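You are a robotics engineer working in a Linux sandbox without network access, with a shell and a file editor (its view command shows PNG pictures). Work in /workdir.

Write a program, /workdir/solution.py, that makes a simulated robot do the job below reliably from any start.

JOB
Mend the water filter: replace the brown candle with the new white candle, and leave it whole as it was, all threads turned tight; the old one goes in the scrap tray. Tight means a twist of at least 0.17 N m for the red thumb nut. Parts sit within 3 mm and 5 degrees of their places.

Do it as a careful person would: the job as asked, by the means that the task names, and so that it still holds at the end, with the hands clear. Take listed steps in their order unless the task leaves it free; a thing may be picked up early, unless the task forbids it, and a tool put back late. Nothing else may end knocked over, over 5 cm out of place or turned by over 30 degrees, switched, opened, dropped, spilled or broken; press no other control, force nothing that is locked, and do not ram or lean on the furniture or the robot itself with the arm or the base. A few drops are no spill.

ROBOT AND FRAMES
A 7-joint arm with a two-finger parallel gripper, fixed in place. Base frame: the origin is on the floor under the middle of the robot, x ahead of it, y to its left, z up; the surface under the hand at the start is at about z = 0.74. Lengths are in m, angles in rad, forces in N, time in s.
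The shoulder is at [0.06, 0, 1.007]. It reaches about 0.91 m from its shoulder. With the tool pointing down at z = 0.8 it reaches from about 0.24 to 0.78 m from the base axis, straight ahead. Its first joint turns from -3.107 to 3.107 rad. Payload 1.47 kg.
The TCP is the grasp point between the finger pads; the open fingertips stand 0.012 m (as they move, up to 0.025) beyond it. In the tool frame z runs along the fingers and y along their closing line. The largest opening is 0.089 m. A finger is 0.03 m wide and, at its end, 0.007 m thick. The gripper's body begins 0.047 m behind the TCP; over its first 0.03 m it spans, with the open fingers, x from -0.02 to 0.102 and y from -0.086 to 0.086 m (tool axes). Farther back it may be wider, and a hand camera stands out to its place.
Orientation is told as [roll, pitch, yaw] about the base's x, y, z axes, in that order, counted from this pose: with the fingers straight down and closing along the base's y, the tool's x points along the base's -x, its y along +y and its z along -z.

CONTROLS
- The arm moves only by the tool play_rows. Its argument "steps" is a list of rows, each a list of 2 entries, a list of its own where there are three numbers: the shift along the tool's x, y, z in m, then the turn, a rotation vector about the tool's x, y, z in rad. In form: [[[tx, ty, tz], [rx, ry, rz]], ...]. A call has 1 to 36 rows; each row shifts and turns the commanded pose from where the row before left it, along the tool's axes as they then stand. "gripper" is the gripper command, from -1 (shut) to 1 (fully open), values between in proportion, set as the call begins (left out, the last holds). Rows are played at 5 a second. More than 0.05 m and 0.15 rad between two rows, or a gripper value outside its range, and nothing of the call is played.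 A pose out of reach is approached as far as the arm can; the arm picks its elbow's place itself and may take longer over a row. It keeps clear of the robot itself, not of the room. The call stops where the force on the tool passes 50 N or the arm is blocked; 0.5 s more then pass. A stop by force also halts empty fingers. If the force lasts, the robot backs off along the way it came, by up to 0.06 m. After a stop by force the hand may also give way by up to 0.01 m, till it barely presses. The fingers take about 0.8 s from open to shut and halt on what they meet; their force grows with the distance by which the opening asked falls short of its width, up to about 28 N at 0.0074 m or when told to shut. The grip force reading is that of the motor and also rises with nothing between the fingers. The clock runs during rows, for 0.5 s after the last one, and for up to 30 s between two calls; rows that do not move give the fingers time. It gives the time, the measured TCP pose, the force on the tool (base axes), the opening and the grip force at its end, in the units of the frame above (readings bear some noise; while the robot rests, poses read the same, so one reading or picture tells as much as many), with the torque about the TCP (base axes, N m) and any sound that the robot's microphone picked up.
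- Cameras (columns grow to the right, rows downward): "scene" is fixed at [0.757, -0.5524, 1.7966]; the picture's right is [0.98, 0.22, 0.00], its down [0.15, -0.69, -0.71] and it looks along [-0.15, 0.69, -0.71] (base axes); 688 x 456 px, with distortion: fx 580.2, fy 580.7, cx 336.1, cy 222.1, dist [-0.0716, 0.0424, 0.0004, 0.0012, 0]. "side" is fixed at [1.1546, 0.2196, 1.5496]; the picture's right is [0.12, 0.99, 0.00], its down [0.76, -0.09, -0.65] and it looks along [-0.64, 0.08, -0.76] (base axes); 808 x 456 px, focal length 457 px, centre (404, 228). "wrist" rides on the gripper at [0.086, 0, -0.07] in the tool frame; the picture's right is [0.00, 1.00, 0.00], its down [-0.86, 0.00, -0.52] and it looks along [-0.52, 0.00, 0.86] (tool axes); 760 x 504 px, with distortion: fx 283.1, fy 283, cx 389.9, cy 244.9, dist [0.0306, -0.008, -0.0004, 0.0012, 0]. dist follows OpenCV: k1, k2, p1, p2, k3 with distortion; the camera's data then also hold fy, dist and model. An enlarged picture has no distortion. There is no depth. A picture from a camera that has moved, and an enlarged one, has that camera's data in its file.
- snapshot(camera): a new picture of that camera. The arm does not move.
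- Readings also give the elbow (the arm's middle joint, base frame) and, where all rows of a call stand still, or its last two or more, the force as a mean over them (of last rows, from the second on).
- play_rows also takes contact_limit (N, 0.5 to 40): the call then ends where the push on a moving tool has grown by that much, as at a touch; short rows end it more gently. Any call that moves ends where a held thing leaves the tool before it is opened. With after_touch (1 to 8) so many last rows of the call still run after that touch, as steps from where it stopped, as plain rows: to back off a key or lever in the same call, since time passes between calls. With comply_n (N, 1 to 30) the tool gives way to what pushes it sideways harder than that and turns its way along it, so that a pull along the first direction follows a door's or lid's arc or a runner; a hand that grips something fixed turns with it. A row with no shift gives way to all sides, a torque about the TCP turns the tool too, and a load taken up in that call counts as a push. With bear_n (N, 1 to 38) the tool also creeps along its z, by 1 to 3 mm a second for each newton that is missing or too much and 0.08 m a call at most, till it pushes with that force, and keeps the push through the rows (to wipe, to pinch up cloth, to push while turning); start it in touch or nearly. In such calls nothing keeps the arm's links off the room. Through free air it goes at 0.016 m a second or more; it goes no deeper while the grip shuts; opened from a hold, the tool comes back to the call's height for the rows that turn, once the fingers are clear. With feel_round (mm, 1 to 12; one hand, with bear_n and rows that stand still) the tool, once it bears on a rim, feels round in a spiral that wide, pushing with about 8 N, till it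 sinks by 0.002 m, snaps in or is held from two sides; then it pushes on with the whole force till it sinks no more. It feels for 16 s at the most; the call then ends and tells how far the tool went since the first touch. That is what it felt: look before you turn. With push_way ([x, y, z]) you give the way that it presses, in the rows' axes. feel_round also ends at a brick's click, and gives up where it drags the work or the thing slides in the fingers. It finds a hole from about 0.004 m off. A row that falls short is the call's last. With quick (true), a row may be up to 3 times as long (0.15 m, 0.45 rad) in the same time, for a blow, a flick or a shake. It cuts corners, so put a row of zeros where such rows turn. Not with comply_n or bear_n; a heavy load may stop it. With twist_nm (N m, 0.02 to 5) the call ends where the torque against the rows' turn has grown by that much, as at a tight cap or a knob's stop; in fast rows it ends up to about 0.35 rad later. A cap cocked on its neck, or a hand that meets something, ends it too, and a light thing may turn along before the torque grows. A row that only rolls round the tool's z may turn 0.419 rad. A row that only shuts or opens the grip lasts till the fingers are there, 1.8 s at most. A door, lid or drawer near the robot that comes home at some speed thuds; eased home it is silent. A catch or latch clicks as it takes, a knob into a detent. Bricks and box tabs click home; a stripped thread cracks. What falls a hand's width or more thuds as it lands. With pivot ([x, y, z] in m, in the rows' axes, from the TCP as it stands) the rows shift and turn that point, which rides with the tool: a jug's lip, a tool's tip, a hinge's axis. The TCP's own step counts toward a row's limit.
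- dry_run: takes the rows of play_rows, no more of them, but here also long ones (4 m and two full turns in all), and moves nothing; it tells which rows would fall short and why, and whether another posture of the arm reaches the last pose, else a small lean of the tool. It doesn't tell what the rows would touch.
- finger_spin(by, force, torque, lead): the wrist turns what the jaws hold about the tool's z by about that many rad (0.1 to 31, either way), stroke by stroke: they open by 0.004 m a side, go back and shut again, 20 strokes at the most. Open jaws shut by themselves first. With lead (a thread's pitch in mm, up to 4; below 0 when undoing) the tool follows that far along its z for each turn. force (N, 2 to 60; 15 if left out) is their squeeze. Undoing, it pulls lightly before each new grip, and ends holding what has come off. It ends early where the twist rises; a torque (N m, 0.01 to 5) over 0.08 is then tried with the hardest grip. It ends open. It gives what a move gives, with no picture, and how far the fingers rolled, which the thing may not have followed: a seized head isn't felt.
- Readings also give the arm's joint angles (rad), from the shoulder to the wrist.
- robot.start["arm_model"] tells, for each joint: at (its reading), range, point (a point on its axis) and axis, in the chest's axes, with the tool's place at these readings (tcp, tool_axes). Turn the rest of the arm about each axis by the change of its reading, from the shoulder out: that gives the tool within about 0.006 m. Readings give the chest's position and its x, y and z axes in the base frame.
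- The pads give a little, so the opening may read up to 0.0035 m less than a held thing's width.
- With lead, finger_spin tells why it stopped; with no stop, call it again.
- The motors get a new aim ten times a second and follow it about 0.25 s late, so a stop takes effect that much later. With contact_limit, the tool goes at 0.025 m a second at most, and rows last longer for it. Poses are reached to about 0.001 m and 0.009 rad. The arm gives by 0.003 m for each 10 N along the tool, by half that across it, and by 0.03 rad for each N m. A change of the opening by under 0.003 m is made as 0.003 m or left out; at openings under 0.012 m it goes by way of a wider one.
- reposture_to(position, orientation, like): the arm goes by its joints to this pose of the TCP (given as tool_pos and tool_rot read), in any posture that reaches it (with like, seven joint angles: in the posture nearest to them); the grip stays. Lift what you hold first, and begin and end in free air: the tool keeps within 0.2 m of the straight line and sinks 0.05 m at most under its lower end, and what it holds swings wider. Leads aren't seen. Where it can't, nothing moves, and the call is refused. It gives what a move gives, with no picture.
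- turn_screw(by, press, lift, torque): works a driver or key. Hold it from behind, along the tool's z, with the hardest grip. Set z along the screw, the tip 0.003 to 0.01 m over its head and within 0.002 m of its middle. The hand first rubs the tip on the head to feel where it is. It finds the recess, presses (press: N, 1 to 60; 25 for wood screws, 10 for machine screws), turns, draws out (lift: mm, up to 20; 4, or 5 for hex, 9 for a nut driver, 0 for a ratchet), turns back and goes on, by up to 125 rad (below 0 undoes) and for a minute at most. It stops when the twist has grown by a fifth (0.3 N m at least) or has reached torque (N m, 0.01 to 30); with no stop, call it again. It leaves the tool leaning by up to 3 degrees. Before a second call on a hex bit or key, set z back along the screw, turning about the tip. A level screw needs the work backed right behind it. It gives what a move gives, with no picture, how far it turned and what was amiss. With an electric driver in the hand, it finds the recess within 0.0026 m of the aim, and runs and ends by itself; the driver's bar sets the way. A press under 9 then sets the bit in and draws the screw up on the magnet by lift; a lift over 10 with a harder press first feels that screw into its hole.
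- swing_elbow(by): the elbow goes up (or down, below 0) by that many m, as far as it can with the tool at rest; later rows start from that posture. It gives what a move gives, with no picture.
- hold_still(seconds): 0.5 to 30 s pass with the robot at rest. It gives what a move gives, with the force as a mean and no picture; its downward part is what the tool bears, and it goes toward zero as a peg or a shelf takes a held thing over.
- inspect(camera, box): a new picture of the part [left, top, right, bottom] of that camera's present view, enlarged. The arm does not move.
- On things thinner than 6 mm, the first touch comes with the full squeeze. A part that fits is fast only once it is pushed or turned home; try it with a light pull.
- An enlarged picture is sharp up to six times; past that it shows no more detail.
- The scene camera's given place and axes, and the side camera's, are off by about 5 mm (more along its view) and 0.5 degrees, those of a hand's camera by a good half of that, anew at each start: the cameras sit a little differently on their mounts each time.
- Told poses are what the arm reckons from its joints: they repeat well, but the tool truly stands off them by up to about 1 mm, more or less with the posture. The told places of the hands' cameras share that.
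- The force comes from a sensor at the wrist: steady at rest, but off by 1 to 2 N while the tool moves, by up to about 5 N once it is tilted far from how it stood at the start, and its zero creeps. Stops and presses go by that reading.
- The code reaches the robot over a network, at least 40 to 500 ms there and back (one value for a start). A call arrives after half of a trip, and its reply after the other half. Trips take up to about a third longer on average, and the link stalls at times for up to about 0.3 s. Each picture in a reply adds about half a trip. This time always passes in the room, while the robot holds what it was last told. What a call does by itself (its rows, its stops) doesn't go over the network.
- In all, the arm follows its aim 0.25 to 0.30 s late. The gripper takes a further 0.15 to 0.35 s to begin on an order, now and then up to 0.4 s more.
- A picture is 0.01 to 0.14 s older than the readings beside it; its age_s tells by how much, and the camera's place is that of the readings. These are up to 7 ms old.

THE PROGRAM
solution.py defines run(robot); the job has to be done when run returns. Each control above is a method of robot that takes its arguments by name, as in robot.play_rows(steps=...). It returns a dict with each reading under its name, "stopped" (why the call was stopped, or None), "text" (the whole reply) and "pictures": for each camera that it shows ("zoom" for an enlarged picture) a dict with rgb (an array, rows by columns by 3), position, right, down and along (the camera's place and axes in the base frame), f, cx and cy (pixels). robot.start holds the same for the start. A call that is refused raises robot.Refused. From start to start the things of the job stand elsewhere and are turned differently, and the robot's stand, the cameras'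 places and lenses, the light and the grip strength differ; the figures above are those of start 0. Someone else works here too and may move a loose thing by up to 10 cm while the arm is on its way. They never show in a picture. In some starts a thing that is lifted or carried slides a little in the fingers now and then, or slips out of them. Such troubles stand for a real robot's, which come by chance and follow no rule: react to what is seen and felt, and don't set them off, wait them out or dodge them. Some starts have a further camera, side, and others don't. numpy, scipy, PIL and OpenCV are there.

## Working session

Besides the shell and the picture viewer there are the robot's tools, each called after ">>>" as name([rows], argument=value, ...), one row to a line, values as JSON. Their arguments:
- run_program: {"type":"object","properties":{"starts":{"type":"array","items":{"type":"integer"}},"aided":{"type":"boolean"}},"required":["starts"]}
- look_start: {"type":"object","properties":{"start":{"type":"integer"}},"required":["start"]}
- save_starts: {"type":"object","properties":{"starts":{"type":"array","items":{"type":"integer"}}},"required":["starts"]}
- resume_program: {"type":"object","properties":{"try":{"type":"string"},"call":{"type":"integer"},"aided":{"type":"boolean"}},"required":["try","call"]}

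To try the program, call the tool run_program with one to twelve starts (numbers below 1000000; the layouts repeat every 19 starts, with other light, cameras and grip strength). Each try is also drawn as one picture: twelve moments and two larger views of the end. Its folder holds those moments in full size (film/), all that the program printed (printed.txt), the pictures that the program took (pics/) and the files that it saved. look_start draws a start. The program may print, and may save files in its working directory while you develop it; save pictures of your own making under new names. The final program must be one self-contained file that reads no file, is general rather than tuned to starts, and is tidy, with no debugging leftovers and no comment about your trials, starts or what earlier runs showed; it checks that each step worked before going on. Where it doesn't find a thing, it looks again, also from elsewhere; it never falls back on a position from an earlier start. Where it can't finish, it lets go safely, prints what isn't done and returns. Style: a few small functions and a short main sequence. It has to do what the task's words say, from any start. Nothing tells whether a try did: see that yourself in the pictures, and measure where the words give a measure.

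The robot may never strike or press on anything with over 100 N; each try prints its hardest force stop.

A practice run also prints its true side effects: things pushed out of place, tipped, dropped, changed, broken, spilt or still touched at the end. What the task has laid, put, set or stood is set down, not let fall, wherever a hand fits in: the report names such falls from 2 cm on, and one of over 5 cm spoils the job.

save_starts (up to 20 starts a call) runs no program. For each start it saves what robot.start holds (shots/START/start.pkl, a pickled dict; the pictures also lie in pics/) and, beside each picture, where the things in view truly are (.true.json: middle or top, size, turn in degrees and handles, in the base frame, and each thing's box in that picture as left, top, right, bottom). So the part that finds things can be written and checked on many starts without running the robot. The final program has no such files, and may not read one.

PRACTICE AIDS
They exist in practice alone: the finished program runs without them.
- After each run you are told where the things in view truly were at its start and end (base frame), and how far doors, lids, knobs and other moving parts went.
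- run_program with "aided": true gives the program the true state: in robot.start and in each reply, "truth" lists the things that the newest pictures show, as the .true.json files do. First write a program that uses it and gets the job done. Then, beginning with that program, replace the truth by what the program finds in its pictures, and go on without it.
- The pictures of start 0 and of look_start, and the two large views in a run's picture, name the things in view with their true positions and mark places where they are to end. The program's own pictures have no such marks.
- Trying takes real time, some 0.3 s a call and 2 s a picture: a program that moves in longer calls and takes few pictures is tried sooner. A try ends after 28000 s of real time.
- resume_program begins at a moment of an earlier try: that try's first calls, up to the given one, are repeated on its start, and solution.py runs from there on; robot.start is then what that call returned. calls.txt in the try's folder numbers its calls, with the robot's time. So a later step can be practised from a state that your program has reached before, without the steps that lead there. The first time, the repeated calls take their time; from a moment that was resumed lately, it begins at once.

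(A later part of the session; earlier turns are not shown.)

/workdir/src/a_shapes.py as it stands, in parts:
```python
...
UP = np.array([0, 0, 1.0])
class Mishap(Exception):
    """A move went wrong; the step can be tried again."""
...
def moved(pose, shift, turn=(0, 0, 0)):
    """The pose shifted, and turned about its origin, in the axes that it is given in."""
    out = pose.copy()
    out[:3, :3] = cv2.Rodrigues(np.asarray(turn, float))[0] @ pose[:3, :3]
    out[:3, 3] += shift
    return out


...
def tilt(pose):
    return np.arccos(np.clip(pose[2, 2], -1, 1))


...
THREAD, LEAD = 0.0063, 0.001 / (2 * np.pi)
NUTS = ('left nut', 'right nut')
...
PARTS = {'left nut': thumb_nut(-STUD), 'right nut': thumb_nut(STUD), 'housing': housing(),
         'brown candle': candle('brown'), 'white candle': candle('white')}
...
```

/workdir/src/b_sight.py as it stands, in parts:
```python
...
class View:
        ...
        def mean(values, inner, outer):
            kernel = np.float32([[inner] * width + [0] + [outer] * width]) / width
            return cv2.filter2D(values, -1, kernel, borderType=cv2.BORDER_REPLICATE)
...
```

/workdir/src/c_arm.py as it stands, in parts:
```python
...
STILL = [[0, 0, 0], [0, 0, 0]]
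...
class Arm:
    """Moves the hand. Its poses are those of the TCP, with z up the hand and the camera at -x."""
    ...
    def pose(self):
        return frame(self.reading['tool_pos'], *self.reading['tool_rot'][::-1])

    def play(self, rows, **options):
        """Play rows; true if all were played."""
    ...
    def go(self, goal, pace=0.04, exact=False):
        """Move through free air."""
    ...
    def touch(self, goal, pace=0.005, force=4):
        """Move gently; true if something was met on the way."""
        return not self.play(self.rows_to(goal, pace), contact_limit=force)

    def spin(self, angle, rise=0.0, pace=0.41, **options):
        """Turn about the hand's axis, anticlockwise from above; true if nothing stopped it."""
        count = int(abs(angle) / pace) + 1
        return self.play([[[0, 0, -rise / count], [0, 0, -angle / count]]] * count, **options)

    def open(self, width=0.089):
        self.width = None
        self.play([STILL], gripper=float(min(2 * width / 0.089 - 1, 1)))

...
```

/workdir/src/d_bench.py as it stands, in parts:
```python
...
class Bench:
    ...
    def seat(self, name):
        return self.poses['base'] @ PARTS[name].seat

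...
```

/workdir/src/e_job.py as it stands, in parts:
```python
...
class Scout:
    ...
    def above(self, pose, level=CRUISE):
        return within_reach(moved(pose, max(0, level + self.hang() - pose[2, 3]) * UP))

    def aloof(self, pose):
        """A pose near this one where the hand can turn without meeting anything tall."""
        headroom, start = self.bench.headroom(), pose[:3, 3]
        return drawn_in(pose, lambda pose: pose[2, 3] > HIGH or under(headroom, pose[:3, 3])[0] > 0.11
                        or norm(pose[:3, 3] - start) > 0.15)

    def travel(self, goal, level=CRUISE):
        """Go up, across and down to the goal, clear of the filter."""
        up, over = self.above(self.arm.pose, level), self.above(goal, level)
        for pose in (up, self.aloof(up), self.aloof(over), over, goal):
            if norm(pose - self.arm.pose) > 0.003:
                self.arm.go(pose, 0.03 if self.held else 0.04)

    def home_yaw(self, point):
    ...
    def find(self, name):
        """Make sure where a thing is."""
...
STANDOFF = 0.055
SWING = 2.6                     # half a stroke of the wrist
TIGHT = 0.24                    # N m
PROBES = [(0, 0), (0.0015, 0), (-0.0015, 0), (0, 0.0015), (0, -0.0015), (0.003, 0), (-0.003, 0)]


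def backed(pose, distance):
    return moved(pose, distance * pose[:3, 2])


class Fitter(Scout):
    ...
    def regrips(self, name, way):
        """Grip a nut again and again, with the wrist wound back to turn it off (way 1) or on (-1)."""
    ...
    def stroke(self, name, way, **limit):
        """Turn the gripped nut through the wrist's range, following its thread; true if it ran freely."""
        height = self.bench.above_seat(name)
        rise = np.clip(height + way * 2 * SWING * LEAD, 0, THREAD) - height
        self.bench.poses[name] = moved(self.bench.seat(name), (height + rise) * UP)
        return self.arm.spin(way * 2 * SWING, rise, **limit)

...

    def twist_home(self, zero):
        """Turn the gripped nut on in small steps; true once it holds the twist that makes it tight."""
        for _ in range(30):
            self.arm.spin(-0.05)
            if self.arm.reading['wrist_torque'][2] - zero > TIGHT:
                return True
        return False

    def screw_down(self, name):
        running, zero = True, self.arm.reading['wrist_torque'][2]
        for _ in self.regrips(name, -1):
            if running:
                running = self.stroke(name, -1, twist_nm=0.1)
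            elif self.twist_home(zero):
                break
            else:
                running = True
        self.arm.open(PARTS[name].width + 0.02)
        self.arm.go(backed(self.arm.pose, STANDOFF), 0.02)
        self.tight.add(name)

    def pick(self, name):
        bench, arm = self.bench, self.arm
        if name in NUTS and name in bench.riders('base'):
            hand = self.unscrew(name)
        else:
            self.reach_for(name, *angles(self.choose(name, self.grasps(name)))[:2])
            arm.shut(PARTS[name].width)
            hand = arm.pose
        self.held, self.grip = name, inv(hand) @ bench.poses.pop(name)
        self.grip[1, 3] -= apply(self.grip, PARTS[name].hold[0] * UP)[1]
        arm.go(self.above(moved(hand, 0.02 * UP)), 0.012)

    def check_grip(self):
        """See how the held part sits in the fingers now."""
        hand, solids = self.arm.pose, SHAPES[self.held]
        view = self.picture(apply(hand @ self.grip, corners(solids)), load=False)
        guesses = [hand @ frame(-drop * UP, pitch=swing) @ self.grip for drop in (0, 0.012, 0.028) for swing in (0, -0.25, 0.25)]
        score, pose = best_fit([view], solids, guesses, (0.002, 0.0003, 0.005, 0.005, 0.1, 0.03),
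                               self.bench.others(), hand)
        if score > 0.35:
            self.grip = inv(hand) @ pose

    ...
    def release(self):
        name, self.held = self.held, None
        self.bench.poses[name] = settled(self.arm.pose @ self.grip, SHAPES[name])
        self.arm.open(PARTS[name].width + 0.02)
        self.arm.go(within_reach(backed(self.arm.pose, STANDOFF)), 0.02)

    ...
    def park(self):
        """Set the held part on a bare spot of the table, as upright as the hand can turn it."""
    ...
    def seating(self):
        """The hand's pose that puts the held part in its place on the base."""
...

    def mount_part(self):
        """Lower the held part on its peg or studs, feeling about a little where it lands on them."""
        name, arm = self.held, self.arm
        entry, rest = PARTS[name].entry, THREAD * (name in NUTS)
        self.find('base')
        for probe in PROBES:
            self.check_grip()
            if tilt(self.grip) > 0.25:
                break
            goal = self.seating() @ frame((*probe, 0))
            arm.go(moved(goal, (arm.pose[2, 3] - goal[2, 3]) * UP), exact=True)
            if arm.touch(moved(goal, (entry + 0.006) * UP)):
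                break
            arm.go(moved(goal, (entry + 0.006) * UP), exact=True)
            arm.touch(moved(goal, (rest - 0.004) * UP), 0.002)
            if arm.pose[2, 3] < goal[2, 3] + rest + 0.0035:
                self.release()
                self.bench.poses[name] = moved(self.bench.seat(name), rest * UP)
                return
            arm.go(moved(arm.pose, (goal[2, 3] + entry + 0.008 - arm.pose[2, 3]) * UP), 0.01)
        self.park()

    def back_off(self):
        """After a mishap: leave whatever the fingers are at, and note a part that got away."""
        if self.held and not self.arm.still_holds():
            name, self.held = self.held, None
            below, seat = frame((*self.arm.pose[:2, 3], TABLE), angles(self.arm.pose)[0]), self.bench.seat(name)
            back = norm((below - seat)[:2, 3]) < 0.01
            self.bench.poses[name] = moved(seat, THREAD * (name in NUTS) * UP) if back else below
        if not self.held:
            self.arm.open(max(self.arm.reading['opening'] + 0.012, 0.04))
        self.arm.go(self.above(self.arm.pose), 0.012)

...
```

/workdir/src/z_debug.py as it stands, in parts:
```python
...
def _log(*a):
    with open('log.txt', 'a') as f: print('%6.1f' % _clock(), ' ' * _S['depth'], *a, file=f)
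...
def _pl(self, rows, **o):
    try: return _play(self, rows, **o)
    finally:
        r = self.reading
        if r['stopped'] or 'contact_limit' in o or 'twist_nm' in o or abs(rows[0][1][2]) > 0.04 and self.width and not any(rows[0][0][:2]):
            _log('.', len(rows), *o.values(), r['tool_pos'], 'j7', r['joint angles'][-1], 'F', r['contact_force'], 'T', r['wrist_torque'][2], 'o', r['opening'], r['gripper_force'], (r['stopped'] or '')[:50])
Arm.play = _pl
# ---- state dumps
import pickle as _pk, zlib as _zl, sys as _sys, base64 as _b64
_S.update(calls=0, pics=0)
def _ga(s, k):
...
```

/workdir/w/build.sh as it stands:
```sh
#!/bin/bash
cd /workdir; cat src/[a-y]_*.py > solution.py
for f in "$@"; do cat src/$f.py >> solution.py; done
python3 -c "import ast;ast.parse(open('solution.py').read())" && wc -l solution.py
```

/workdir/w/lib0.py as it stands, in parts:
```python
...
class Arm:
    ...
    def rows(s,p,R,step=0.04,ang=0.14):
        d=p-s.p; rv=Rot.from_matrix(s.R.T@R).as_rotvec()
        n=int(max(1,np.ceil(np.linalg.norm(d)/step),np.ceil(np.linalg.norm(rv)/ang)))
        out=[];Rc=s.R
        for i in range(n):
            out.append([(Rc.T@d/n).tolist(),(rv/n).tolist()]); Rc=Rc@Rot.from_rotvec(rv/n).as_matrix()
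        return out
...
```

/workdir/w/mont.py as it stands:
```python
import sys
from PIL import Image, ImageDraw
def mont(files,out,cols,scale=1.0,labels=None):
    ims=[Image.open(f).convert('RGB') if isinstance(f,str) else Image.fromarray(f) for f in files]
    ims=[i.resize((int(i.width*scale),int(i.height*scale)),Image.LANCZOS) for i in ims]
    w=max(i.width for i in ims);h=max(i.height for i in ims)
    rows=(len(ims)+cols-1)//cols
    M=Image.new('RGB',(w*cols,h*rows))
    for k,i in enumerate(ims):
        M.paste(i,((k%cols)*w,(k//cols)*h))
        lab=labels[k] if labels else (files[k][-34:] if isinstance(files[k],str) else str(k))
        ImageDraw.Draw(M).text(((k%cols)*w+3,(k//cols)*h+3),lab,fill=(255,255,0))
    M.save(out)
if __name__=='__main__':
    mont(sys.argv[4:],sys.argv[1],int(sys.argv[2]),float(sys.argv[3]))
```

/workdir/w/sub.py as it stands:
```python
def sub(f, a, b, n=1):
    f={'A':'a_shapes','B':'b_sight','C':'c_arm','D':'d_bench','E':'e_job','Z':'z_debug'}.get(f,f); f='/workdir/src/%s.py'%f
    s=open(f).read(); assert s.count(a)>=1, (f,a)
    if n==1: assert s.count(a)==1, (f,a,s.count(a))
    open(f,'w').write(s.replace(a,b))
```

```bash
cd /workdir && python3 - <<'EOF'
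exec(open('/workdir/w/sub.py').read())
s=open('src/e_job.py').read()
i,j=s.index("    def mount_part("),s.index("    def back_off(")
s=s[:i]+'''    def press_home(self, goal):
        """Lower the held part to the goal, feeling for the way where it lands on a rim; true if it got there."""
        self.arm.touch(moved(goal, -0.004 * UP), 0.002, 5)
        for _ in range(3):
            if self.arm.pose[2, 3] > goal[2, 3] + 0.0035:
                self.arm.play([STILL] * 30, bear_n=8, feel_round=4)
        return self.arm.pose[2, 3] < goal[2, 3] + 0.0035

    def mount_part(self):
        """Put the held part on its peg or studs; if it won't go on, park it to take it afresh."""
        name, arm = self.held, self.arm
        rest = THREAD * (name in NUTS) * UP
        for _ in range(3):
            self.find('base')
            self.check_grip()
            if tilt(self.grip) > 0.25:
                break
            goal = self.seating()
            self.travel(moved(goal, (PARTS[name].entry + 0.006) * UP))
            if self.press_home(moved(goal, rest)):
                self.release()
                self.bench.poses[name] = moved(self.bench.seat(name), rest)
                return
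            arm.go(self.above(arm.pose), 0.012)
        self.park()

'''+s[j:]
i,j=s.index("    def twist_home("),s.index("    def pick(")
s=s[:i]+'''    def twist_home(self, zero):
        """Turn the gripped nut on in small steps; true once it holds the twist that makes it tight."""
        for _ in range(30):
            self.arm.spin(-0.08)
            if self.arm.twist() - zero > TIGHT:
                return True
        return False

    def screw_down(self, name):
        running, zero = True, self.arm.twist()
        for _ in self.regrips(name, -1):
            if running:
                running = self.stroke(name, -1, twist_nm=0.1)
            elif self.twist_home(zero):
                break
        self.arm.open(PARTS[name].width + 0.02)
        self.arm.go(backed(self.arm.pose, STANDOFF), 0.02)
        self.tight.add(name)

'''+s[j:]
open('src/e_job.py','w').write(s)
sub('E',"PROBES = [(0, 0), (0.0015, 0), (-0.0015, 0), (0, 0.0015), (0, -0.0015), (0.003, 0), (-0.003, 0)]\n","")
sub('E',"TIGHT = 0.24 ","TIGHT = 0.27 ")
sub('E','''        for pose in (up, self.aloof(up), self.aloof(over), over, goal):
            if norm(pose - self.arm.pose) > 0.003:
                self.arm.go(pose, 0.03 if self.held else 0.04)
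''','''        for pose in (up, self.aloof(up), self.aloof(over), over):
            if norm(pose - self.arm.pose) > 0.01:
                self.arm.go(pose, 0.03 if self.held else 0.04)
        if norm(goal - over) > 0.003 and self.arm.touch(goal, 0.01, 6):
            raise Mishap('the hand met something on its way down')
''')
sub('E',"(0.002, 0.0003, 0.005, 0.005, 0.1, 0.03)","(0.002, 0.001, 0.005, 0.005, 0.1, 0.03)")
sub('C','''    def open(self''','''    def twist(self):
        """The torque on the hand about the upright, as the mean of a few readings."""
        return np.mean([self.robot.hold_still(seconds=0.5)['wrist_torque'][2] for _ in range(3)])

    def open(self''')
sub('Z',"Arm.play = _pl","""Arm.play = _pl
def _tw(self):
    a = [self.robot.hold_still(seconds=0.5)['wrist_torque'][2] for _ in range(3)]; _log('  twist', a); return np.mean(a)
Arm.twist = _tw""")
sub('Z',"or 'contact_limit' in o or 'twist_nm' in o or abs(rows[0][1][2]) > 0.04 and self.width and not any(rows[0][0][:2]):","or 'bear_n' in o or 'twist_nm' in o or abs(rows[0][1][2]) > 0.04 and self.width and not any(rows[0][0][:2]):\n            if 'bear_n' in o: _log('  TEXT', ' '.join(l for l in r['text'].split('\\n') if 'feel' in l or 'felt' in l or 'touch' in l)[:300])")
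EOF
w/build.sh z_debug; python3 w/mont.py w/m.png 2 1 runs/011_start0/d102*.jpg runs/011_start14/d086*.jpg runs/011_start14/d060*.jpg
```

```text
1216 solution.py
```

View /workdir/w/m.png

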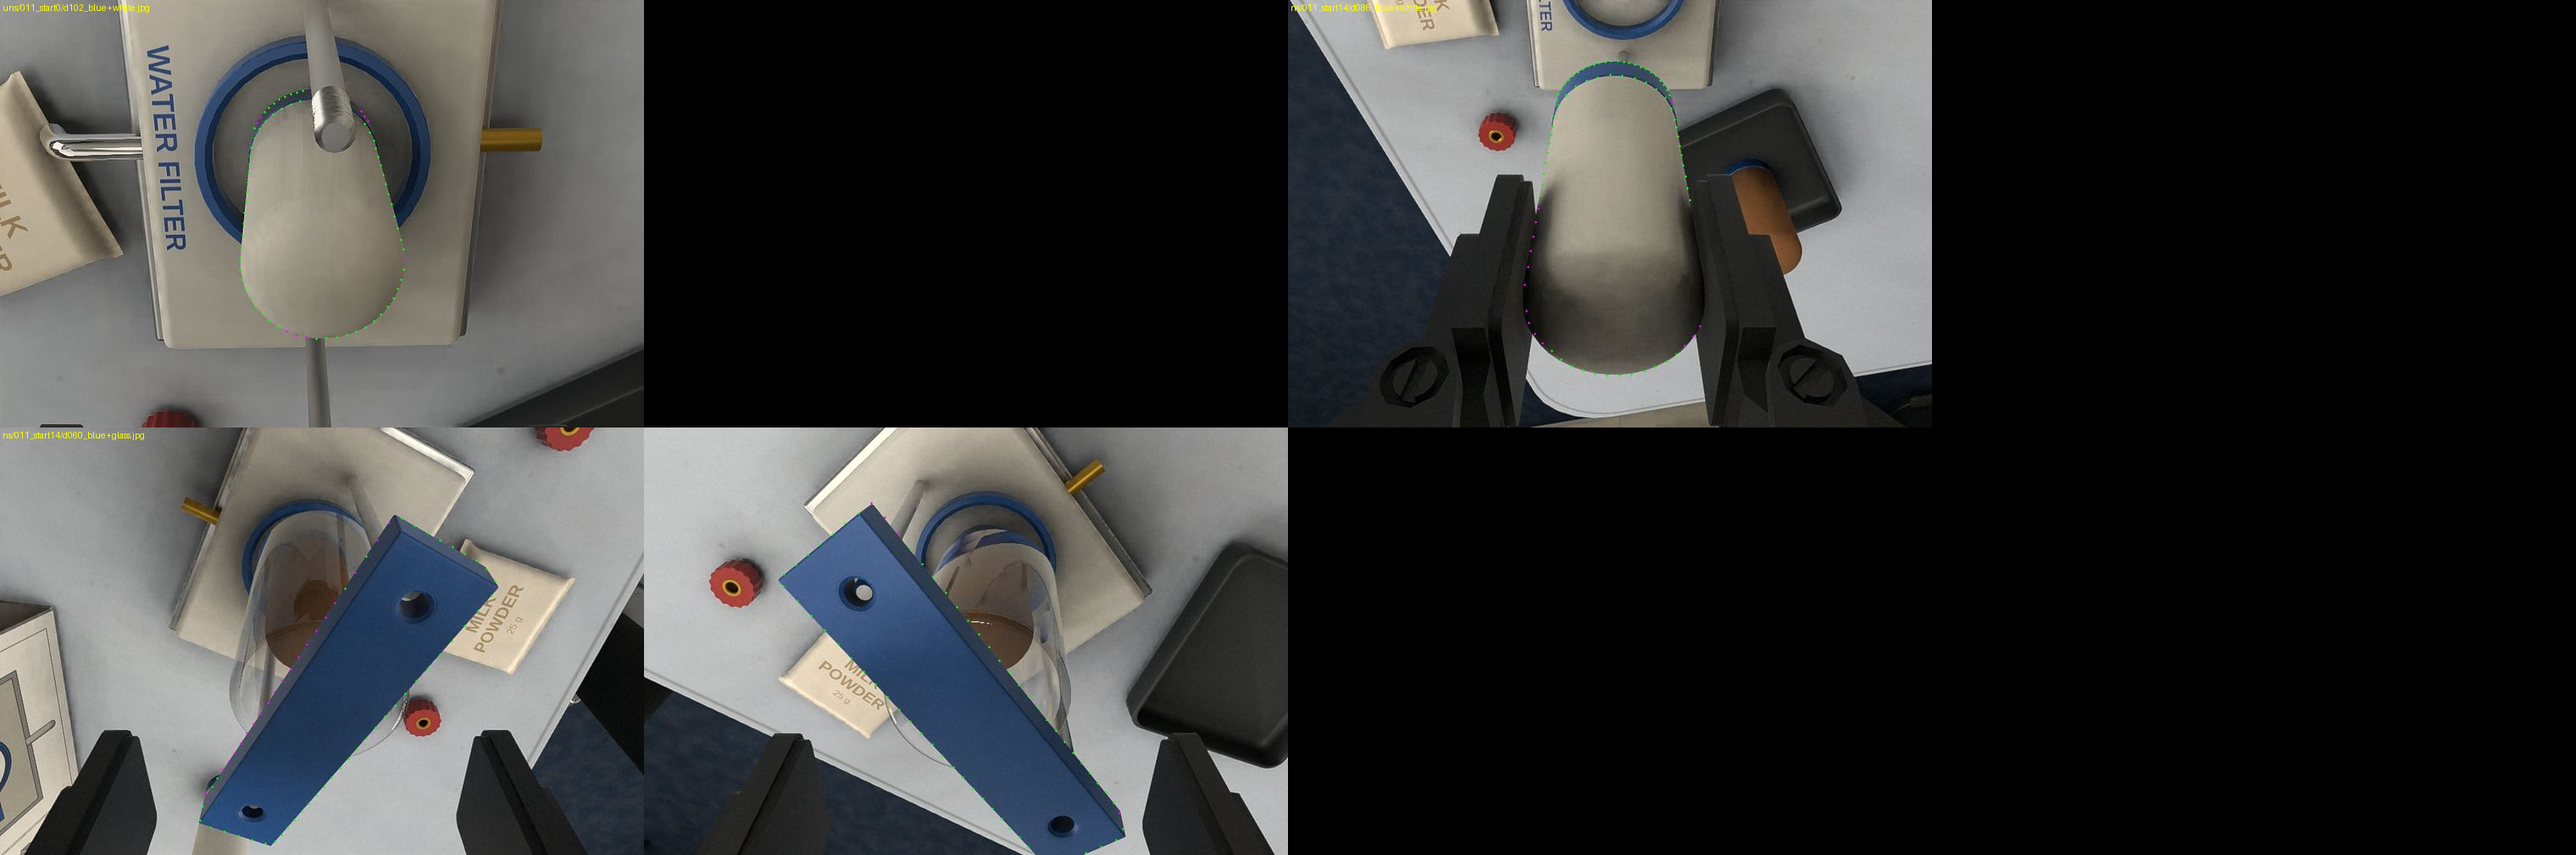

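>>> run_program(starts=[4,5,7,8,9,10,11,12,13,15,16,17], aided=true)

```text
start 4: the program ran to its end; ended at 1970 s after 1443 calls; force stops 0; side effects: none; picture: runs/012_start4/film.png
truly, at the start (base frame, m): filter base middle [0.465, 0.294, 0.814], turned -41.0 degrees; white candle middle [0.375, 0.466, 0.78], turned -22.0 degrees; filter housing middle [0.47, 0.299, 0.821], turned -41.0 degrees; red thumb nut middle [0.435, 0.33, 0.88], turned -41.0 degrees; red thumb nut middle [0.504, 0.269, 0.88], turned -41.0 degrees; brown candle middle [0.47, 0.299, 0.81], turned -41.0 degrees; scrap tray top [0.667, 0.252, 0.744], turned -30.0 degrees
truly, at the end (base frame, m): filter base middle [0.463, 0.293, 0.814], turned -46.0 degrees; white candle middle [0.468, 0.298, 0.81], turned 4.0 degrees; filter housing middle [0.468, 0.298, 0.821], turned -46.0 degrees; red thumb nut middle [0.436, 0.331, 0.88], turned -110.0 degrees; red thumb nut middle [0.5, 0.265, 0.881], turned 9.0 degrees; brown candle middle [0.666, 0.253, 0.784], turned -41.0 degrees; scrap tray top [0.667, 0.252, 0.744], turned -30.0 degrees; milk powder sachet middle [0.402, 0.206, 0.748], turned -41.0 degrees; scrap tray middle [0.667, 0.252, 0.751], turned -30.0 degrees
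truly, parts that move: locking tab turns from 0 (shut) to 90 (open) degrees: -0 at the start, -0 to -0 on the way, -0 at the end; locking tongue turns from 0 (shut) to 60 (open) degrees: -6 at the start, -6 to -6 on the way, -6 at the end; cardboard box lid turns from 0 (shut) to 180 (open) degrees: 179.5 at the start, 179.5 to 179.5 on the way, 179.5 at the end; tuck flap turns from 0 (shut) to 90 (open) degrees: 3 at the start, 3 to 3 on the way, 3 at the end; lamp shade turns from -50 (shut) to 40 (open) degrees: 0 at the start, 0 to 0 on the way, 0 at the end
553 The right nut: the fingers did not close on it. Trying again.
1970 The filter is mended.

start 5: the program ran to its end; ended at 1891 s after 1168 calls; force stops 0; side effects: none; picture: runs/012_start5/film.png
truly, at the start (base frame, m): filter base middle [0.529, 0.314, 0.814], turned -37.0 degrees; white candle middle [0.382, 0.466, 0.78], turned -55.0 degrees; filter housing middle [0.534, 0.32, 0.821], turned -37.0 degrees; red thumb nut middle [0.497, 0.347, 0.88], turned -37.0 degrees; red thumb nut middle [0.571, 0.292, 0.88], turned -37.0 degrees; brown candle middle [0.534, 0.32, 0.81], turned -37.0 degrees; scrap tray top [0.657, 0.215, 0.744], turned -45.0 degrees; milk powder sachet middle [0.474, 0.223, 0.748], turned -37.0 degrees; water filter leaflet middle [0.455, 0.659, 0.883], turned -44.0 degrees
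truly, at the end (base frame, m): filter base middle [0.53, 0.315, 0.814], turned -38.0 degrees; white candle middle [0.535, 0.322, 0.81], turned -56.0 degrees; filter housing middle [0.535, 0.321, 0.821], turned -39.0 degrees; red thumb nut middle [0.498, 0.35, 0.88], turned 165.0 degrees; red thumb nut middle [0.571, 0.293, 0.881], turned 150.0 degrees; brown candle middle [0.657, 0.215, 0.784], turned -7.0 degrees; scrap tray top [0.657, 0.215, 0.744], turned -45.0 degrees; milk powder sachet middle [0.474, 0.223, 0.748], turned -37.0 degrees; scrap tray middle [0.657, 0.215, 0.751], turned -45.0 degrees
truly, parts that move: locking tab turns from 0 (shut) to 90 (open) degrees: -0 at the start, -0 to -0 on the way, -0 at the end; locking tongue turns from 0 (shut) to 60 (open) degrees: -6 at the start, -6 to -6 on the way, -6 at the end; cardboard box lid turns from 0 (shut) to 180 (open) degrees: 179.5 at the start, 179.5 to 179.5 on the way, 179.5 at the end; tuck flap turns from 0 (shut) to 90 (open) degrees: 3 at the start, 3 to 3 on the way, 3 at the end; lamp shade turns from -50 (shut) to 40 (open) degrees: 0 at the start, 0 to 0 on the way, 0 at the end
1891 The filter is mended.

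start 7: the program ran to its end; ended at 876 s after 408 calls; force stops 0; side effects: none; picture: runs/012_start7/film.png
truly, at the start (base frame, m): filter base middle [0.434, 0.272, 0.814], turned -59.0 degrees; white candle middle [0.365, 0.391, 0.78], turned -44.0 degrees; filter housing middle [0.44, 0.276, 0.821], turned -59.0 degrees; red thumb nut middle [0.417, 0.315, 0.88], turned -59.0 degrees; red thumb nut middle [0.464, 0.236, 0.88], turned -59.0 degrees; brown candle middle [0.44, 0.276, 0.81], turned -59.0 degrees; scrap tray top [0.573, 0.157, 0.744], turned -50.0 degrees; milk powder sachet middle [0.348, 0.209, 0.748], turned -59.0 degrees; scrap tray middle [0.573, 0.157, 0.751], turned -50.0 degrees; locking tongue middle [0.72, 0.575, 1.017], turned to -6.0 degrees (shut 0.0, open 60.0); locking tab middle [0.728, 0.567, 1.001], turned to -0.0 degrees (shut 0.0, open 90.0); water filter leaflet middle [0.42, 0.59, 0.883], turned -49.0 degrees; cardboard box lid middle [0.884, 0.4, 1.029], turned to 179.5 degrees (shut 0.0, open 180.0)
truly, at the end (base frame, m): filter base middle [0.433, 0.272, 0.814], turned -59.0 degrees; white candle middle [0.365, 0.391, 0.78], turned -44.0 degrees; filter housing middle [0.44, 0.276, 0.821], turned -59.0 degrees; red thumb nut middle [0.561, 0.3, 0.747], turned 38.0 degrees; red thumb nut middle [0.419, 0.14, 0.747], turned 42.0 degrees; brown candle middle [0.44, 0.276, 0.81], turned -59.0 degrees; scrap tray top [0.573, 0.157, 0.744], turned -50.0 degrees; milk powder sachet middle [0.348, 0.209, 0.748], turned -59.0 degrees; scrap tray middle [0.573, 0.157, 0.751], turned -50.0 degrees
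truly, parts that move: locking tongue turns from 0 (shut) to 60 (open) degrees: -6 at the start, -6 to -6 on the way, -6 at the end; locking tab turns from 0 (shut) to 90 (open) degrees: -0 at the start, -0 to -0 on the way, -0 at the end; cardboard box lid turns from 0 (shut) to 180 (open) degrees: 179.5 at the start, 179.5 to 179.5 on the way, 179.5 at the end; tuck flap turns from 0 (shut) to 90 (open) degrees: 3 at the start, 3 to 3 on the way, 3 at the end; lamp shade turns from -50 (shut) to 40 (open) degrees: 0 at the start, 0 to 0 on the way, 0 at the end
870 Stopped: the right nut would not go to its place. Not done: take off the right nut, take off the housing, put the brown candle in the tray, put on the white candle, put on the housing, put on the left nut, put on the right nut, tighten the left nut, tighten the right nut, check the filter.

start 8: the program ran to its end; ended at 362 s after 195 calls; force stops 0; side effects: none; picture: runs/012_start8/film.png
truly, at the start (base frame, m): filter base middle [0.562, 0.274, 0.814], turned -39.0 degrees; white candle middle [0.464, 0.39, 0.78], turned -21.0 degrees; filter housing middle [0.567, 0.28, 0.821], turned -39.0 degrees; red thumb nut middle [0.531, 0.309, 0.88], turned -39.0 degrees; red thumb nut middle [0.602, 0.251, 0.88], turned -39.0 degrees; brown candle middle [0.567, 0.28, 0.81], turned -39.0 degrees; scrap tray top [0.692, 0.13, 0.744], turned -42.0 degrees; lamp shade middle [0.362, 0.807, 0.979], turned to 0.0 degrees (shut -50.0, open 40.0); lamp gooseneck middle [0.3, 0.841, 0.967], turned to -0.0 degrees (shut -70.0, open 70.0); lamp neck middle [0.252, 0.871, 0.913], turned to 0.2 degrees (shut -35.0, open 30.0)
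truly, at the end (base frame, m): filter base middle [0.562, 0.274, 0.814], turned -39.0 degrees; white candle middle [0.464, 0.39, 0.78], turned -21.0 degrees; filter housing middle [0.382, 0.474, 0.791], turned -44.0 degrees; red thumb nut middle [0.419, 0.32, 0.747], turned -140.0 degrees; red thumb nut middle [0.439, 0.24, 0.747], turned 52.0 degrees; brown candle middle [0.566, 0.28, 0.81], turned -39.0 degrees; scrap tray top [0.692, 0.13, 0.744], turned -42.0 degrees; water filter leaflet middle [0.55, 0.566, 0.883], turned -45.0 degrees; lamp shade middle [0.362, 0.807, 0.979], turned to 0.0 degrees (shut -50.0, open 40.0); milk powder sachet middle [0.503, 0.186, 0.748], turned -39.0 degrees; lamp button middle [0.225, 0.824, 0.766], slid to -0.0 (shut 0.0, open 0.003); milk powder sachet middle [0.642, 0.763, 0.769], turned -54.0 degrees; desk lamp middle [0.275, 0.845, 0.808], turned -45.0 degrees; milk powder sachet middle [0.641, 0.764, 0.752], turned -55.0 degrees; lunch box lid middle [0.663, 0.796, 0.802], turned -54.0 degrees
truly, parts that move: lamp shade turns from -50 (shut) to 40 (open) degrees: 0 at the start, 0 to 0 on the way, 0 at the end; lamp gooseneck turns from -70 (shut) to 70 (open) degrees: -0 at the start, -0 to -0 on the way, -0 at the end; lamp neck turns from -35 (shut) to 30 (open) degrees: 0.2 at the start, 0.2 to 0.2 on the way, 0.2 at the end; locking tab turns from 0 (shut) to 90 (open) degrees: -0 at the start, -0 to -0 on the way, -0 at the end; locking tongue turns from 0 (shut) to 60 (open) degrees: -6 at the start, -6 to -6 on the way, -6 at the end; cardboard box lid turns from 0 (shut) to 180 (open) degrees: 179.5 at the start, 179.5 to 179.5 on the way, 179.5 at the end; lamp button slides from 0 (shut) to 3 (open) mm: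 -0 at the start, -0 to -0 on the way, -0 at the end
340 Stopped: there is no bare spot on the table. Not done: take off the housing, put the brown candle in the tray, put on the white candle, put on the housing, put on the left nut, put on the right nut, tighten the left nut, tighten the right nut, check the filter.

start 9: the program ran to its end; ended at 2183 s after 1517 calls; force stops 0; side effects: none; picture: runs/012_start9/film.png
truly, at the start (base frame, m): filter base middle [0.538, 0.328, 0.814], turned -43.0 degrees; white candle middle [0.436, 0.442, 0.78], turned -49.0 degrees; filter housing middle [0.543, 0.333, 0.821], turned -43.0 degrees; red thumb nut middle [0.509, 0.365, 0.88], turned -43.0 degrees; red thumb nut middle [0.577, 0.302, 0.88], turned -43.0 degrees; brown candle middle [0.543, 0.333, 0.81], turned -43.0 degrees; scrap tray top [0.625, 0.178, 0.744], turned -56.0 degrees; milk powder sachet middle [0.473, 0.243, 0.748], turned -43.0 degrees; scrap tray middle [0.625, 0.178, 0.751], turned -56.0 degrees
truly, at the end (base frame, m): filter base middle [0.537, 0.325, 0.814], turned -45.0 degrees; white candle middle [0.543, 0.331, 0.81], turned -52.0 degrees; filter housing middle [0.543, 0.331, 0.821], turned -46.0 degrees; red thumb nut middle [0.51, 0.363, 0.88], turned 150.0 degrees; red thumb nut middle [0.575, 0.298, 0.881], turned 43.0 degrees; brown candle middle [0.625, 0.178, 0.784], turned -43.0 degrees; scrap tray top [0.625, 0.178, 0.744], turned -56.0 degrees; milk powder sachet middle [0.47, 0.242, 0.748], turned -40.0 degrees; scrap tray middle [0.625, 0.178, 0.751], turned -56.0 degrees
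truly, parts that move: locking tab turns from 0 (shut) to 90 (open) degrees: -0 at the start, -0 to -0 on the way, -0 at the end; locking tongue turns from 0 (shut) to 60 (open) degrees: -6 at the start, -6 to -6 on the way, -6 at the end; lamp shade turns from -50 (shut) to 40 (open) degrees: 0 at the start, 0 to 0 on the way, 0 at the end
2182 The filter is mended.

start 10: the program ran to its end; ended at 2709 s after 2431 calls; force stops 0; side effects: none; picture: runs/012_start10/film.png
truly, at the start (base frame, m): filter base middle [0.536, 0.382, 0.814], turned -60.0 degrees; white candle middle [0.467, 0.538, 0.78], turned -9.0 degrees; filter housing middle [0.543, 0.386, 0.821], turned -60.0 degrees; red thumb nut middle [0.52, 0.426, 0.88], turned -60.0 degrees; red thumb nut middle [0.566, 0.346, 0.88], turned -60.0 degrees; brown candle middle [0.543, 0.386, 0.81], turned -60.0 degrees; scrap tray top [0.722, 0.241, 0.744], turned -62.0 degrees; milk powder sachet middle [0.45, 0.321, 0.748], turned -60.0 degrees
truly, at the end (base frame, m): filter base middle [0.536, 0.383, 0.814], turned -65.0 degrees; white candle middle [0.543, 0.387, 0.81], turned -15.0 degrees; filter housing middle [0.543, 0.386, 0.822], turned -66.0 degrees; red thumb nut middle [0.523, 0.428, 0.88], turned -79.0 degrees; red thumb nut middle [0.562, 0.345, 0.881], turned -86.0 degrees; brown candle middle [0.722, 0.241, 0.784], turned -67.0 degrees; scrap tray top [0.722, 0.241, 0.744], turned -62.0 degrees; milk powder sachet middle [0.449, 0.321, 0.748], turned -60.0 degrees
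truly, parts that move: locking tab turns from 0 (shut) to 90 (open) degrees: -0 at the start, -0 to -0 on the way, -0 at the end; locking tongue turns from 0 (shut) to 60 (open) degrees: -6 at the start, -6 to -6 on the way, -6 at the end; cardboard box lid turns from 0 (shut) to 180 (open) degrees: 179.5 at the start, 179.5 to 179.5 on the way, 179.5 at the end; tuck flap turns from 0 (shut) to 90 (open) degrees: 3 at the start, 3 to 3 on the way, 3 at the end; lamp shade turns from -50 (shut) to 40 (open) degrees: 0 at the start, 0 to 0 on the way, 0 at the end
341 The brown candle: it slipped in the fingers. Trying again.
1619 The left nut: it turns without coming to an end. Trying again.
2709 The filter is mended.

start 11: the program ran to its end; ended at 1567 s after 987 calls; force stops 0; side effects: none; picture: runs/012_start11/film.png
truly, at the start (base frame, m): filter base middle [0.461, 0.27, 0.814], turned -37.0 degrees; white candle middle [0.383, 0.372, 0.78], turned -37.0 degrees; filter housing middle [0.466, 0.276, 0.821], turned -37.0 degrees; red thumb nut middle [0.429, 0.304, 0.88], turned -37.0 degrees; red thumb nut middle [0.502, 0.249, 0.88], turned -37.0 degrees; brown candle middle [0.466, 0.276, 0.81], turned -37.0 degrees; scrap tray top [0.648, 0.164, 0.744], turned -37.0 degrees; milk powder sachet middle [0.405, 0.18, 0.748], turned -37.0 degrees
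truly, at the end (base frame, m): filter base middle [0.46, 0.271, 0.814], turned -41.0 degrees; white candle middle [0.465, 0.277, 0.81], turned -40.0 degrees; filter housing middle [0.465, 0.276, 0.821], turned -42.0 degrees; red thumb nut middle [0.431, 0.307, 0.88], turned -6.0 degrees; red thumb nut middle [0.5, 0.246, 0.88], turned 129.0 degrees; brown candle middle [0.649, 0.164, 0.784], turned -37.0 degrees; scrap tray top [0.648, 0.164, 0.744], turned -37.0 degrees; milk powder sachet middle [0.405, 0.179, 0.748], turned -37.0 degrees; scrap tray middle [0.648, 0.164, 0.751], turned -37.0 degrees
truly, parts that move: locking tab turns from 0 (shut) to 90 (open) degrees: -0 at the start, -0 to -0 on the way, -0 at the end; locking tongue turns from 0 (shut) to 60 (open) degrees: -6 at the start, -6 to -6 on the way, -6 at the end; cardboard box lid turns from 0 (shut) to 180 (open) degrees: 179.5 at the start, 179.5 to 179.5 on the way, 179.5 at the end; tuck flap turns from 0 (shut) to 90 (open) degrees: 3 at the start, 3 to 3 on the way, 3 at the end
1567 The filter is mended.

start 12: the program ran to its end; ended at 5518 s after 3820 calls; force stops 0; side effects: none; picture: runs/012_start12/film.png
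truly, at the start (base frame, m): filter base middle [0.565, 0.181, 0.814], turned -12.0 degrees; white candle middle [0.488, 0.309, 0.78], turned -21.0 degrees; filter housing middle [0.567, 0.189, 0.821], turned -12.0 degrees; red thumb nut middle [0.522, 0.199, 0.88], turned -12.0 degrees; red thumb nut middle [0.612, 0.179, 0.88], turned -12.0 degrees; brown candle middle [0.567, 0.189, 0.81], turned -12.0 degrees; scrap tray top [0.782, 0.084, 0.744], turned -33.0 degrees; water filter leaflet middle [0.558, 0.513, 0.883], turned -42.0 degrees
truly, at the end (base frame, m): filter base middle [0.555, 0.173, 0.814], turned -36.0 degrees; white candle middle [0.56, 0.179, 0.81], turned -45.0 degrees; filter housing middle [0.56, 0.178, 0.822], turned -37.0 degrees; red thumb nut middle [0.522, 0.206, 0.88], turned -73.0 degrees; red thumb nut middle [0.597, 0.152, 0.881], turned 67.0 degrees; brown candle middle [0.786, 0.086, 0.784], turned -163.0 degrees; scrap tray top [0.782, 0.084, 0.744], turned -33.0 degrees; milk powder sachet middle [0.543, 0.065, 0.748], turned -21.0 degrees
truly, parts that move: locking tab turns from 0 (shut) to 90 (open) degrees: -0 at the start, -0 to -0 on the way, -0 at the end; locking tongue turns from 0 (shut) to 60 (open) degrees: -6 at the start, -6 to -6 on the way, -6 at the end; cardboard box lid turns from 0 (shut) to 180 (open) degrees: 179.5 at the start, 179.5 to 179.5 on the way, 179.5 at the end; tuck flap turns from 0 (shut) to 90 (open) degrees: 3 at the start, 3 to 3 on the way, 3 at the end; lamp shade turns from -50 (shut) to 40 (open) degrees: 0 at the start, 0 to 0 on the way, 0 at the end
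502 The white candle: it slipped in the fingers. Trying again.
2159 The left nut: it turns without coming to an end. Trying again.
4622 The right nut: it turns without coming to an end. Trying again.
5148 The right nut: it slipped in the fingers. Trying again.
5518 The filter is mended.

start 13: the program ran to its end; ended at 2988 s after 2030 calls; force stops 0; side effects: none; picture: runs/012_start13/film.png
truly, at the start (base frame, m): filter base middle [0.476, 0.314, 0.814], turned -22.0 degrees; white candle middle [0.397, 0.442, 0.78], turned -13.0 degrees; filter housing middle [0.479, 0.321, 0.821], turned -22.0 degrees; red thumb nut middle [0.436, 0.338, 0.88], turned -22.0 degrees; red thumb nut middle [0.522, 0.304, 0.88], turned -22.0 degrees; brown candle middle [0.479, 0.321, 0.81], turned -22.0 degrees; scrap tray top [0.625, 0.171, 0.744], turned -18.0 degrees; milk powder sachet middle [0.446, 0.212, 0.748], turned -22.0 degrees; scrap tray middle [0.625, 0.171, 0.751], turned -18.0 degrees; water filter leaflet middle [0.462, 0.612, 0.883], turned -44.0 degrees
truly, at the end (base frame, m): filter base middle [0.468, 0.322, 0.814], turned -18.0 degrees; white candle middle [0.47, 0.329, 0.81], turned -10.0 degrees; filter housing middle [0.471, 0.329, 0.821], turned -19.0 degrees; red thumb nut middle [0.426, 0.343, 0.88], turned 10.0 degrees; red thumb nut middle [0.514, 0.315, 0.881], turned 175.0 degrees; brown candle middle [0.625, 0.17, 0.784], turned -18.0 degrees; scrap tray top [0.625, 0.171, 0.744], turned -18.0 degrees; milk powder sachet middle [0.447, 0.21, 0.748], turned -21.0 degrees; scrap tray middle [0.625, 0.171, 0.751], turned -18.0 degrees
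truly, parts that move: locking tab turns from 0 (shut) to 90 (open) degrees: -0 at the start, -0 to -0 on the way, -0 at the end; locking tongue turns from 0 (shut) to 60 (open) degrees: -6 at the start, -6 to -6 on the way, -6 at the end; cardboard box lid turns from 0 (shut) to 180 (open) degrees: 179.5 at the start, 179.5 to 179.5 on the way, 179.5 at the end; tuck flap turns from 0 (shut) to 90 (open) degrees: 3 at the start, 3 to 3 on the way, 3 at the end; lamp shade turns from -50 (shut) to 40 (open) degrees: 0 at the start, 0 to 0 on the way, 0 at the end
2988 The filter is mended.

start 15: the program ran to its end; ended at 1983 s after 1506 calls; force stops 0; side effects: none; picture: runs/012_start15/film.png
truly, at the start (base frame, m): filter base middle [0.528, 0.283, 0.814], turned -70.0 degrees; white candle middle [0.404, 0.42, 0.78], turned -17.0 degrees; filter housing middle [0.535, 0.286, 0.821], turned -70.0 degrees; red thumb nut middle [0.519, 0.329, 0.88], turned -70.0 degrees; red thumb nut middle [0.551, 0.242, 0.88], turned -70.0 degrees; brown candle middle [0.535, 0.286, 0.81], turned -70.0 degrees; scrap tray top [0.651, 0.133, 0.744], turned -55.0 degrees; water filter leaflet middle [0.508, 0.589, 0.883], turned -47.0 degrees; lamp shade middle [0.292, 0.807, 0.979], turned to 0.0 degrees (shut -50.0, open 40.0); milk powder sachet middle [0.432, 0.237, 0.748], turned -70.0 degrees
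truly, at the end (base frame, m): filter base middle [0.526, 0.284, 0.814], turned -73.0 degrees; white candle middle [0.534, 0.286, 0.81], turned -21.0 degrees; filter housing middle [0.533, 0.285, 0.821], turned -73.0 degrees; red thumb nut middle [0.52, 0.33, 0.88], turned -111.0 degrees; red thumb nut middle [0.548, 0.242, 0.881], turned 160.0 degrees; brown candle middle [0.651, 0.134, 0.784], turned -70.0 degrees; scrap tray top [0.651, 0.133, 0.744], turned -55.0 degrees; milk powder sachet middle [0.43, 0.235, 0.748], turned -69.0 degrees; water filter leaflet middle [0.508, 0.589, 0.883], turned -47.0 degrees; scrap tray middle [0.651, 0.133, 0.751], turned -55.0 degrees
truly, parts that move: lamp shade turns from -50 (shut) to 40 (open) degrees: 0 at the start, 0 to 0 on the way, 0 at the end; locking tab turns from 0 (shut) to 90 (open) degrees: -0 at the start, -0 to -0 on the way, -0 at the end; locking tongue turns from 0 (shut) to 60 (open) degrees: -6 at the start, -6 to -6 on the way, -6 at the end; cardboard box lid turns from 0 (shut) to 180 (open) degrees: 179.5 at the start, 179.5 to 179.5 on the way, 179.5 at the end; tuck flap turns from 0 (shut) to 90 (open) degrees: 3 at the start, 3 to 3 on the way, 3 at the end
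1983 The filter is mended.

start 16: the program ran to its end; ended at 1578 s after 1223 calls; force stops 0; side effects: none; picture: runs/012_start16/film.png
truly, at the start (base frame, m): filter base middle [0.579, 0.288, 0.814], turned -46.0 degrees; white candle middle [0.501, 0.396, 0.78], turned -18.0 degrees; filter housing middle [0.584, 0.293, 0.821], turned -46.0 degrees; red thumb nut middle [0.553, 0.326, 0.88], turned -46.0 degrees; red thumb nut middle [0.616, 0.26, 0.88], turned -46.0 degrees; brown candle middle [0.584, 0.293, 0.81], turned -46.0 degrees; scrap tray top [0.713, 0.191, 0.744], turned 145.0 degrees; water filter leaflet middle [0.55, 0.553, 0.883], turned -45.0 degrees; milk powder sachet middle [0.513, 0.173, 0.748], turned -58.0 degrees; scrap tray middle [0.713, 0.191, 0.751], turned 145.0 degrees; can of kidney beans middle [0.832, 0.423, 0.908], turned 65.0 degrees
truly, at the end (base frame, m): filter base middle [0.577, 0.289, 0.814], turned -51.0 degrees; white candle middle [0.582, 0.295, 0.81], turned -23.0 degrees; filter housing middle [0.583, 0.294, 0.821], turned -52.0 degrees; red thumb nut middle [0.554, 0.33, 0.88], turned 74.0 degrees; red thumb nut middle [0.611, 0.258, 0.881], turned 66.0 degrees; brown candle middle [0.713, 0.191, 0.784], turned -17.0 degrees; scrap tray top [0.713, 0.191, 0.744], turned 145.0 degrees; milk powder sachet middle [0.513, 0.173, 0.748], turned -58.0 degrees; scrap tray middle [0.713, 0.191, 0.751], turned 145.0 degrees; water filter leaflet middle [0.55, 0.553, 0.883], turned -45.0 degrees; can of kidney beans middle [0.832, 0.423, 0.908], turned 65.0 degrees
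truly, parts that move: locking tongue turns from 0 (shut) to 60 (open) degrees: -6 at the start, -6 to -6 on the way, -6 at the end; locking tab turns from 0 (shut) to 90 (open) degrees: -0 at the start, -0 to -0 on the way, -0 at the end; cardboard box lid turns from 0 (shut) to 180 (open) degrees: 179.5 at the start, 179.5 to 179.5 on the way, 179.5 at the end; tuck flap turns from 0 (shut) to 90 (open) degrees: 3 at the start, 3 to 3 on the way, 3 at the end; lamp shade turns from -50 (shut) to 40 (open) degrees: 0 at the start, 0 to 0 on the way, 0 at the end
1578 The filter is mended.

start 17: the program ran to its end; ended at 540 s after 250 calls; force stops 0; side effects: none; picture: runs/012_start17/film.png
truly, at the start (base frame, m): filter base middle [0.59, 0.209, 0.814], turned -47.0 degrees; white candle middle [0.46, 0.294, 0.78], turned -55.0 degrees; filter housing middle [0.595, 0.215, 0.821], turned -47.0 degrees; red thumb nut middle [0.564, 0.248, 0.88], turned -47.0 degrees; red thumb nut middle [0.627, 0.181, 0.88], turned -47.0 degrees; brown candle middle [0.595, 0.215, 0.81], turned -47.0 degrees; scrap tray top [0.771, 0.102, 0.744], turned -29.0 degrees; milk powder sachet middle [0.513, 0.103, 0.748], turned -57.0 degrees
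truly, at the end (base frame, m): filter base middle [0.59, 0.209, 0.814], turned -47.0 degrees; white candle middle [0.46, 0.294, 0.78], turned -55.0 degrees; filter housing middle [0.596, 0.214, 0.847], turned -48.0 degrees; red thumb nut middle [0.479, 0.178, 0.747], turned -134.0 degrees; red thumb nut middle [0.617, 0.081, 0.747], turned 82.0 degrees; brown candle middle [0.595, 0.215, 0.81], turned -47.0 degrees; scrap tray top [0.771, 0.102, 0.744], turned -29.0 degrees; lamp neck middle [0.217, 0.765, 0.913], turned to 0.2 degrees (shut -35.0, open 30.0); lamp gooseneck middle [0.265, 0.735, 0.967], turned to -0.0 degrees (shut -70.0, open 70.0); lamp button middle [0.19, 0.718, 0.766], slid to -0.0 (shut 0.0, open 0.003); lamp shade middle [0.327, 0.701, 0.979], turned to 0.0 degrees (shut -50.0, open 40.0); desk lamp middle [0.239, 0.739, 0.808], turned -45.0 degrees; packet of labels middle [0.157, 0.844, 0.746], turned -45.0 degrees; pencil eraser middle [0.208, 0.888, 0.748], turned -53.0 degrees; water filter leaflet middle [0.55, 0.482, 0.883], turned -45.0 degrees
truly, parts that move: locking tongue turns from 0 (shut) to 60 (open) degrees: -6 at the start, -6 to -6 on the way, -6 at the end; locking tab turns from 0 (shut) to 90 (open) degrees: -0 at the start, -0 to -0 on the way, -0 at the end; cardboard box lid turns from 0 (shut) to 180 (open) degrees: 179.5 at the start, 179.5 to 179.5 on the way, 179.5 at the end; tuck flap turns from 0 (shut) to 90 (open) degrees: 3 at the start, 3 to 3 on the way, 3 at the end; lamp shade turns from -50 (shut) to 40 (open) degrees: 0 at the start, 0 to 0 on the way, 0 at the end; lamp gooseneck turns from -70 (shut) to 70 (open) degrees: -0 at the start, -0 to -0 on the way, -0 at the end; lamp neck turns from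 -35 (shut) to 30 (open) degrees: 0.2 at the start, 0.2 to 0.2 on the way, 0.2 at the end; lamp button slides from 0 (shut) to 3 (open) mm: -0 at the start, -0 to -0 on the way, -0 at the end
354 The housing: it slipped in the fingers. Trying again.
534 Stopped: the base is nowhere to be seen. Not done: take off the housing, put the brown candle in the tray, put on the white candle, put on the housing, put on the left nut, put on the right nut, tighten the left nut, tighten the right nut, check the filter.
```

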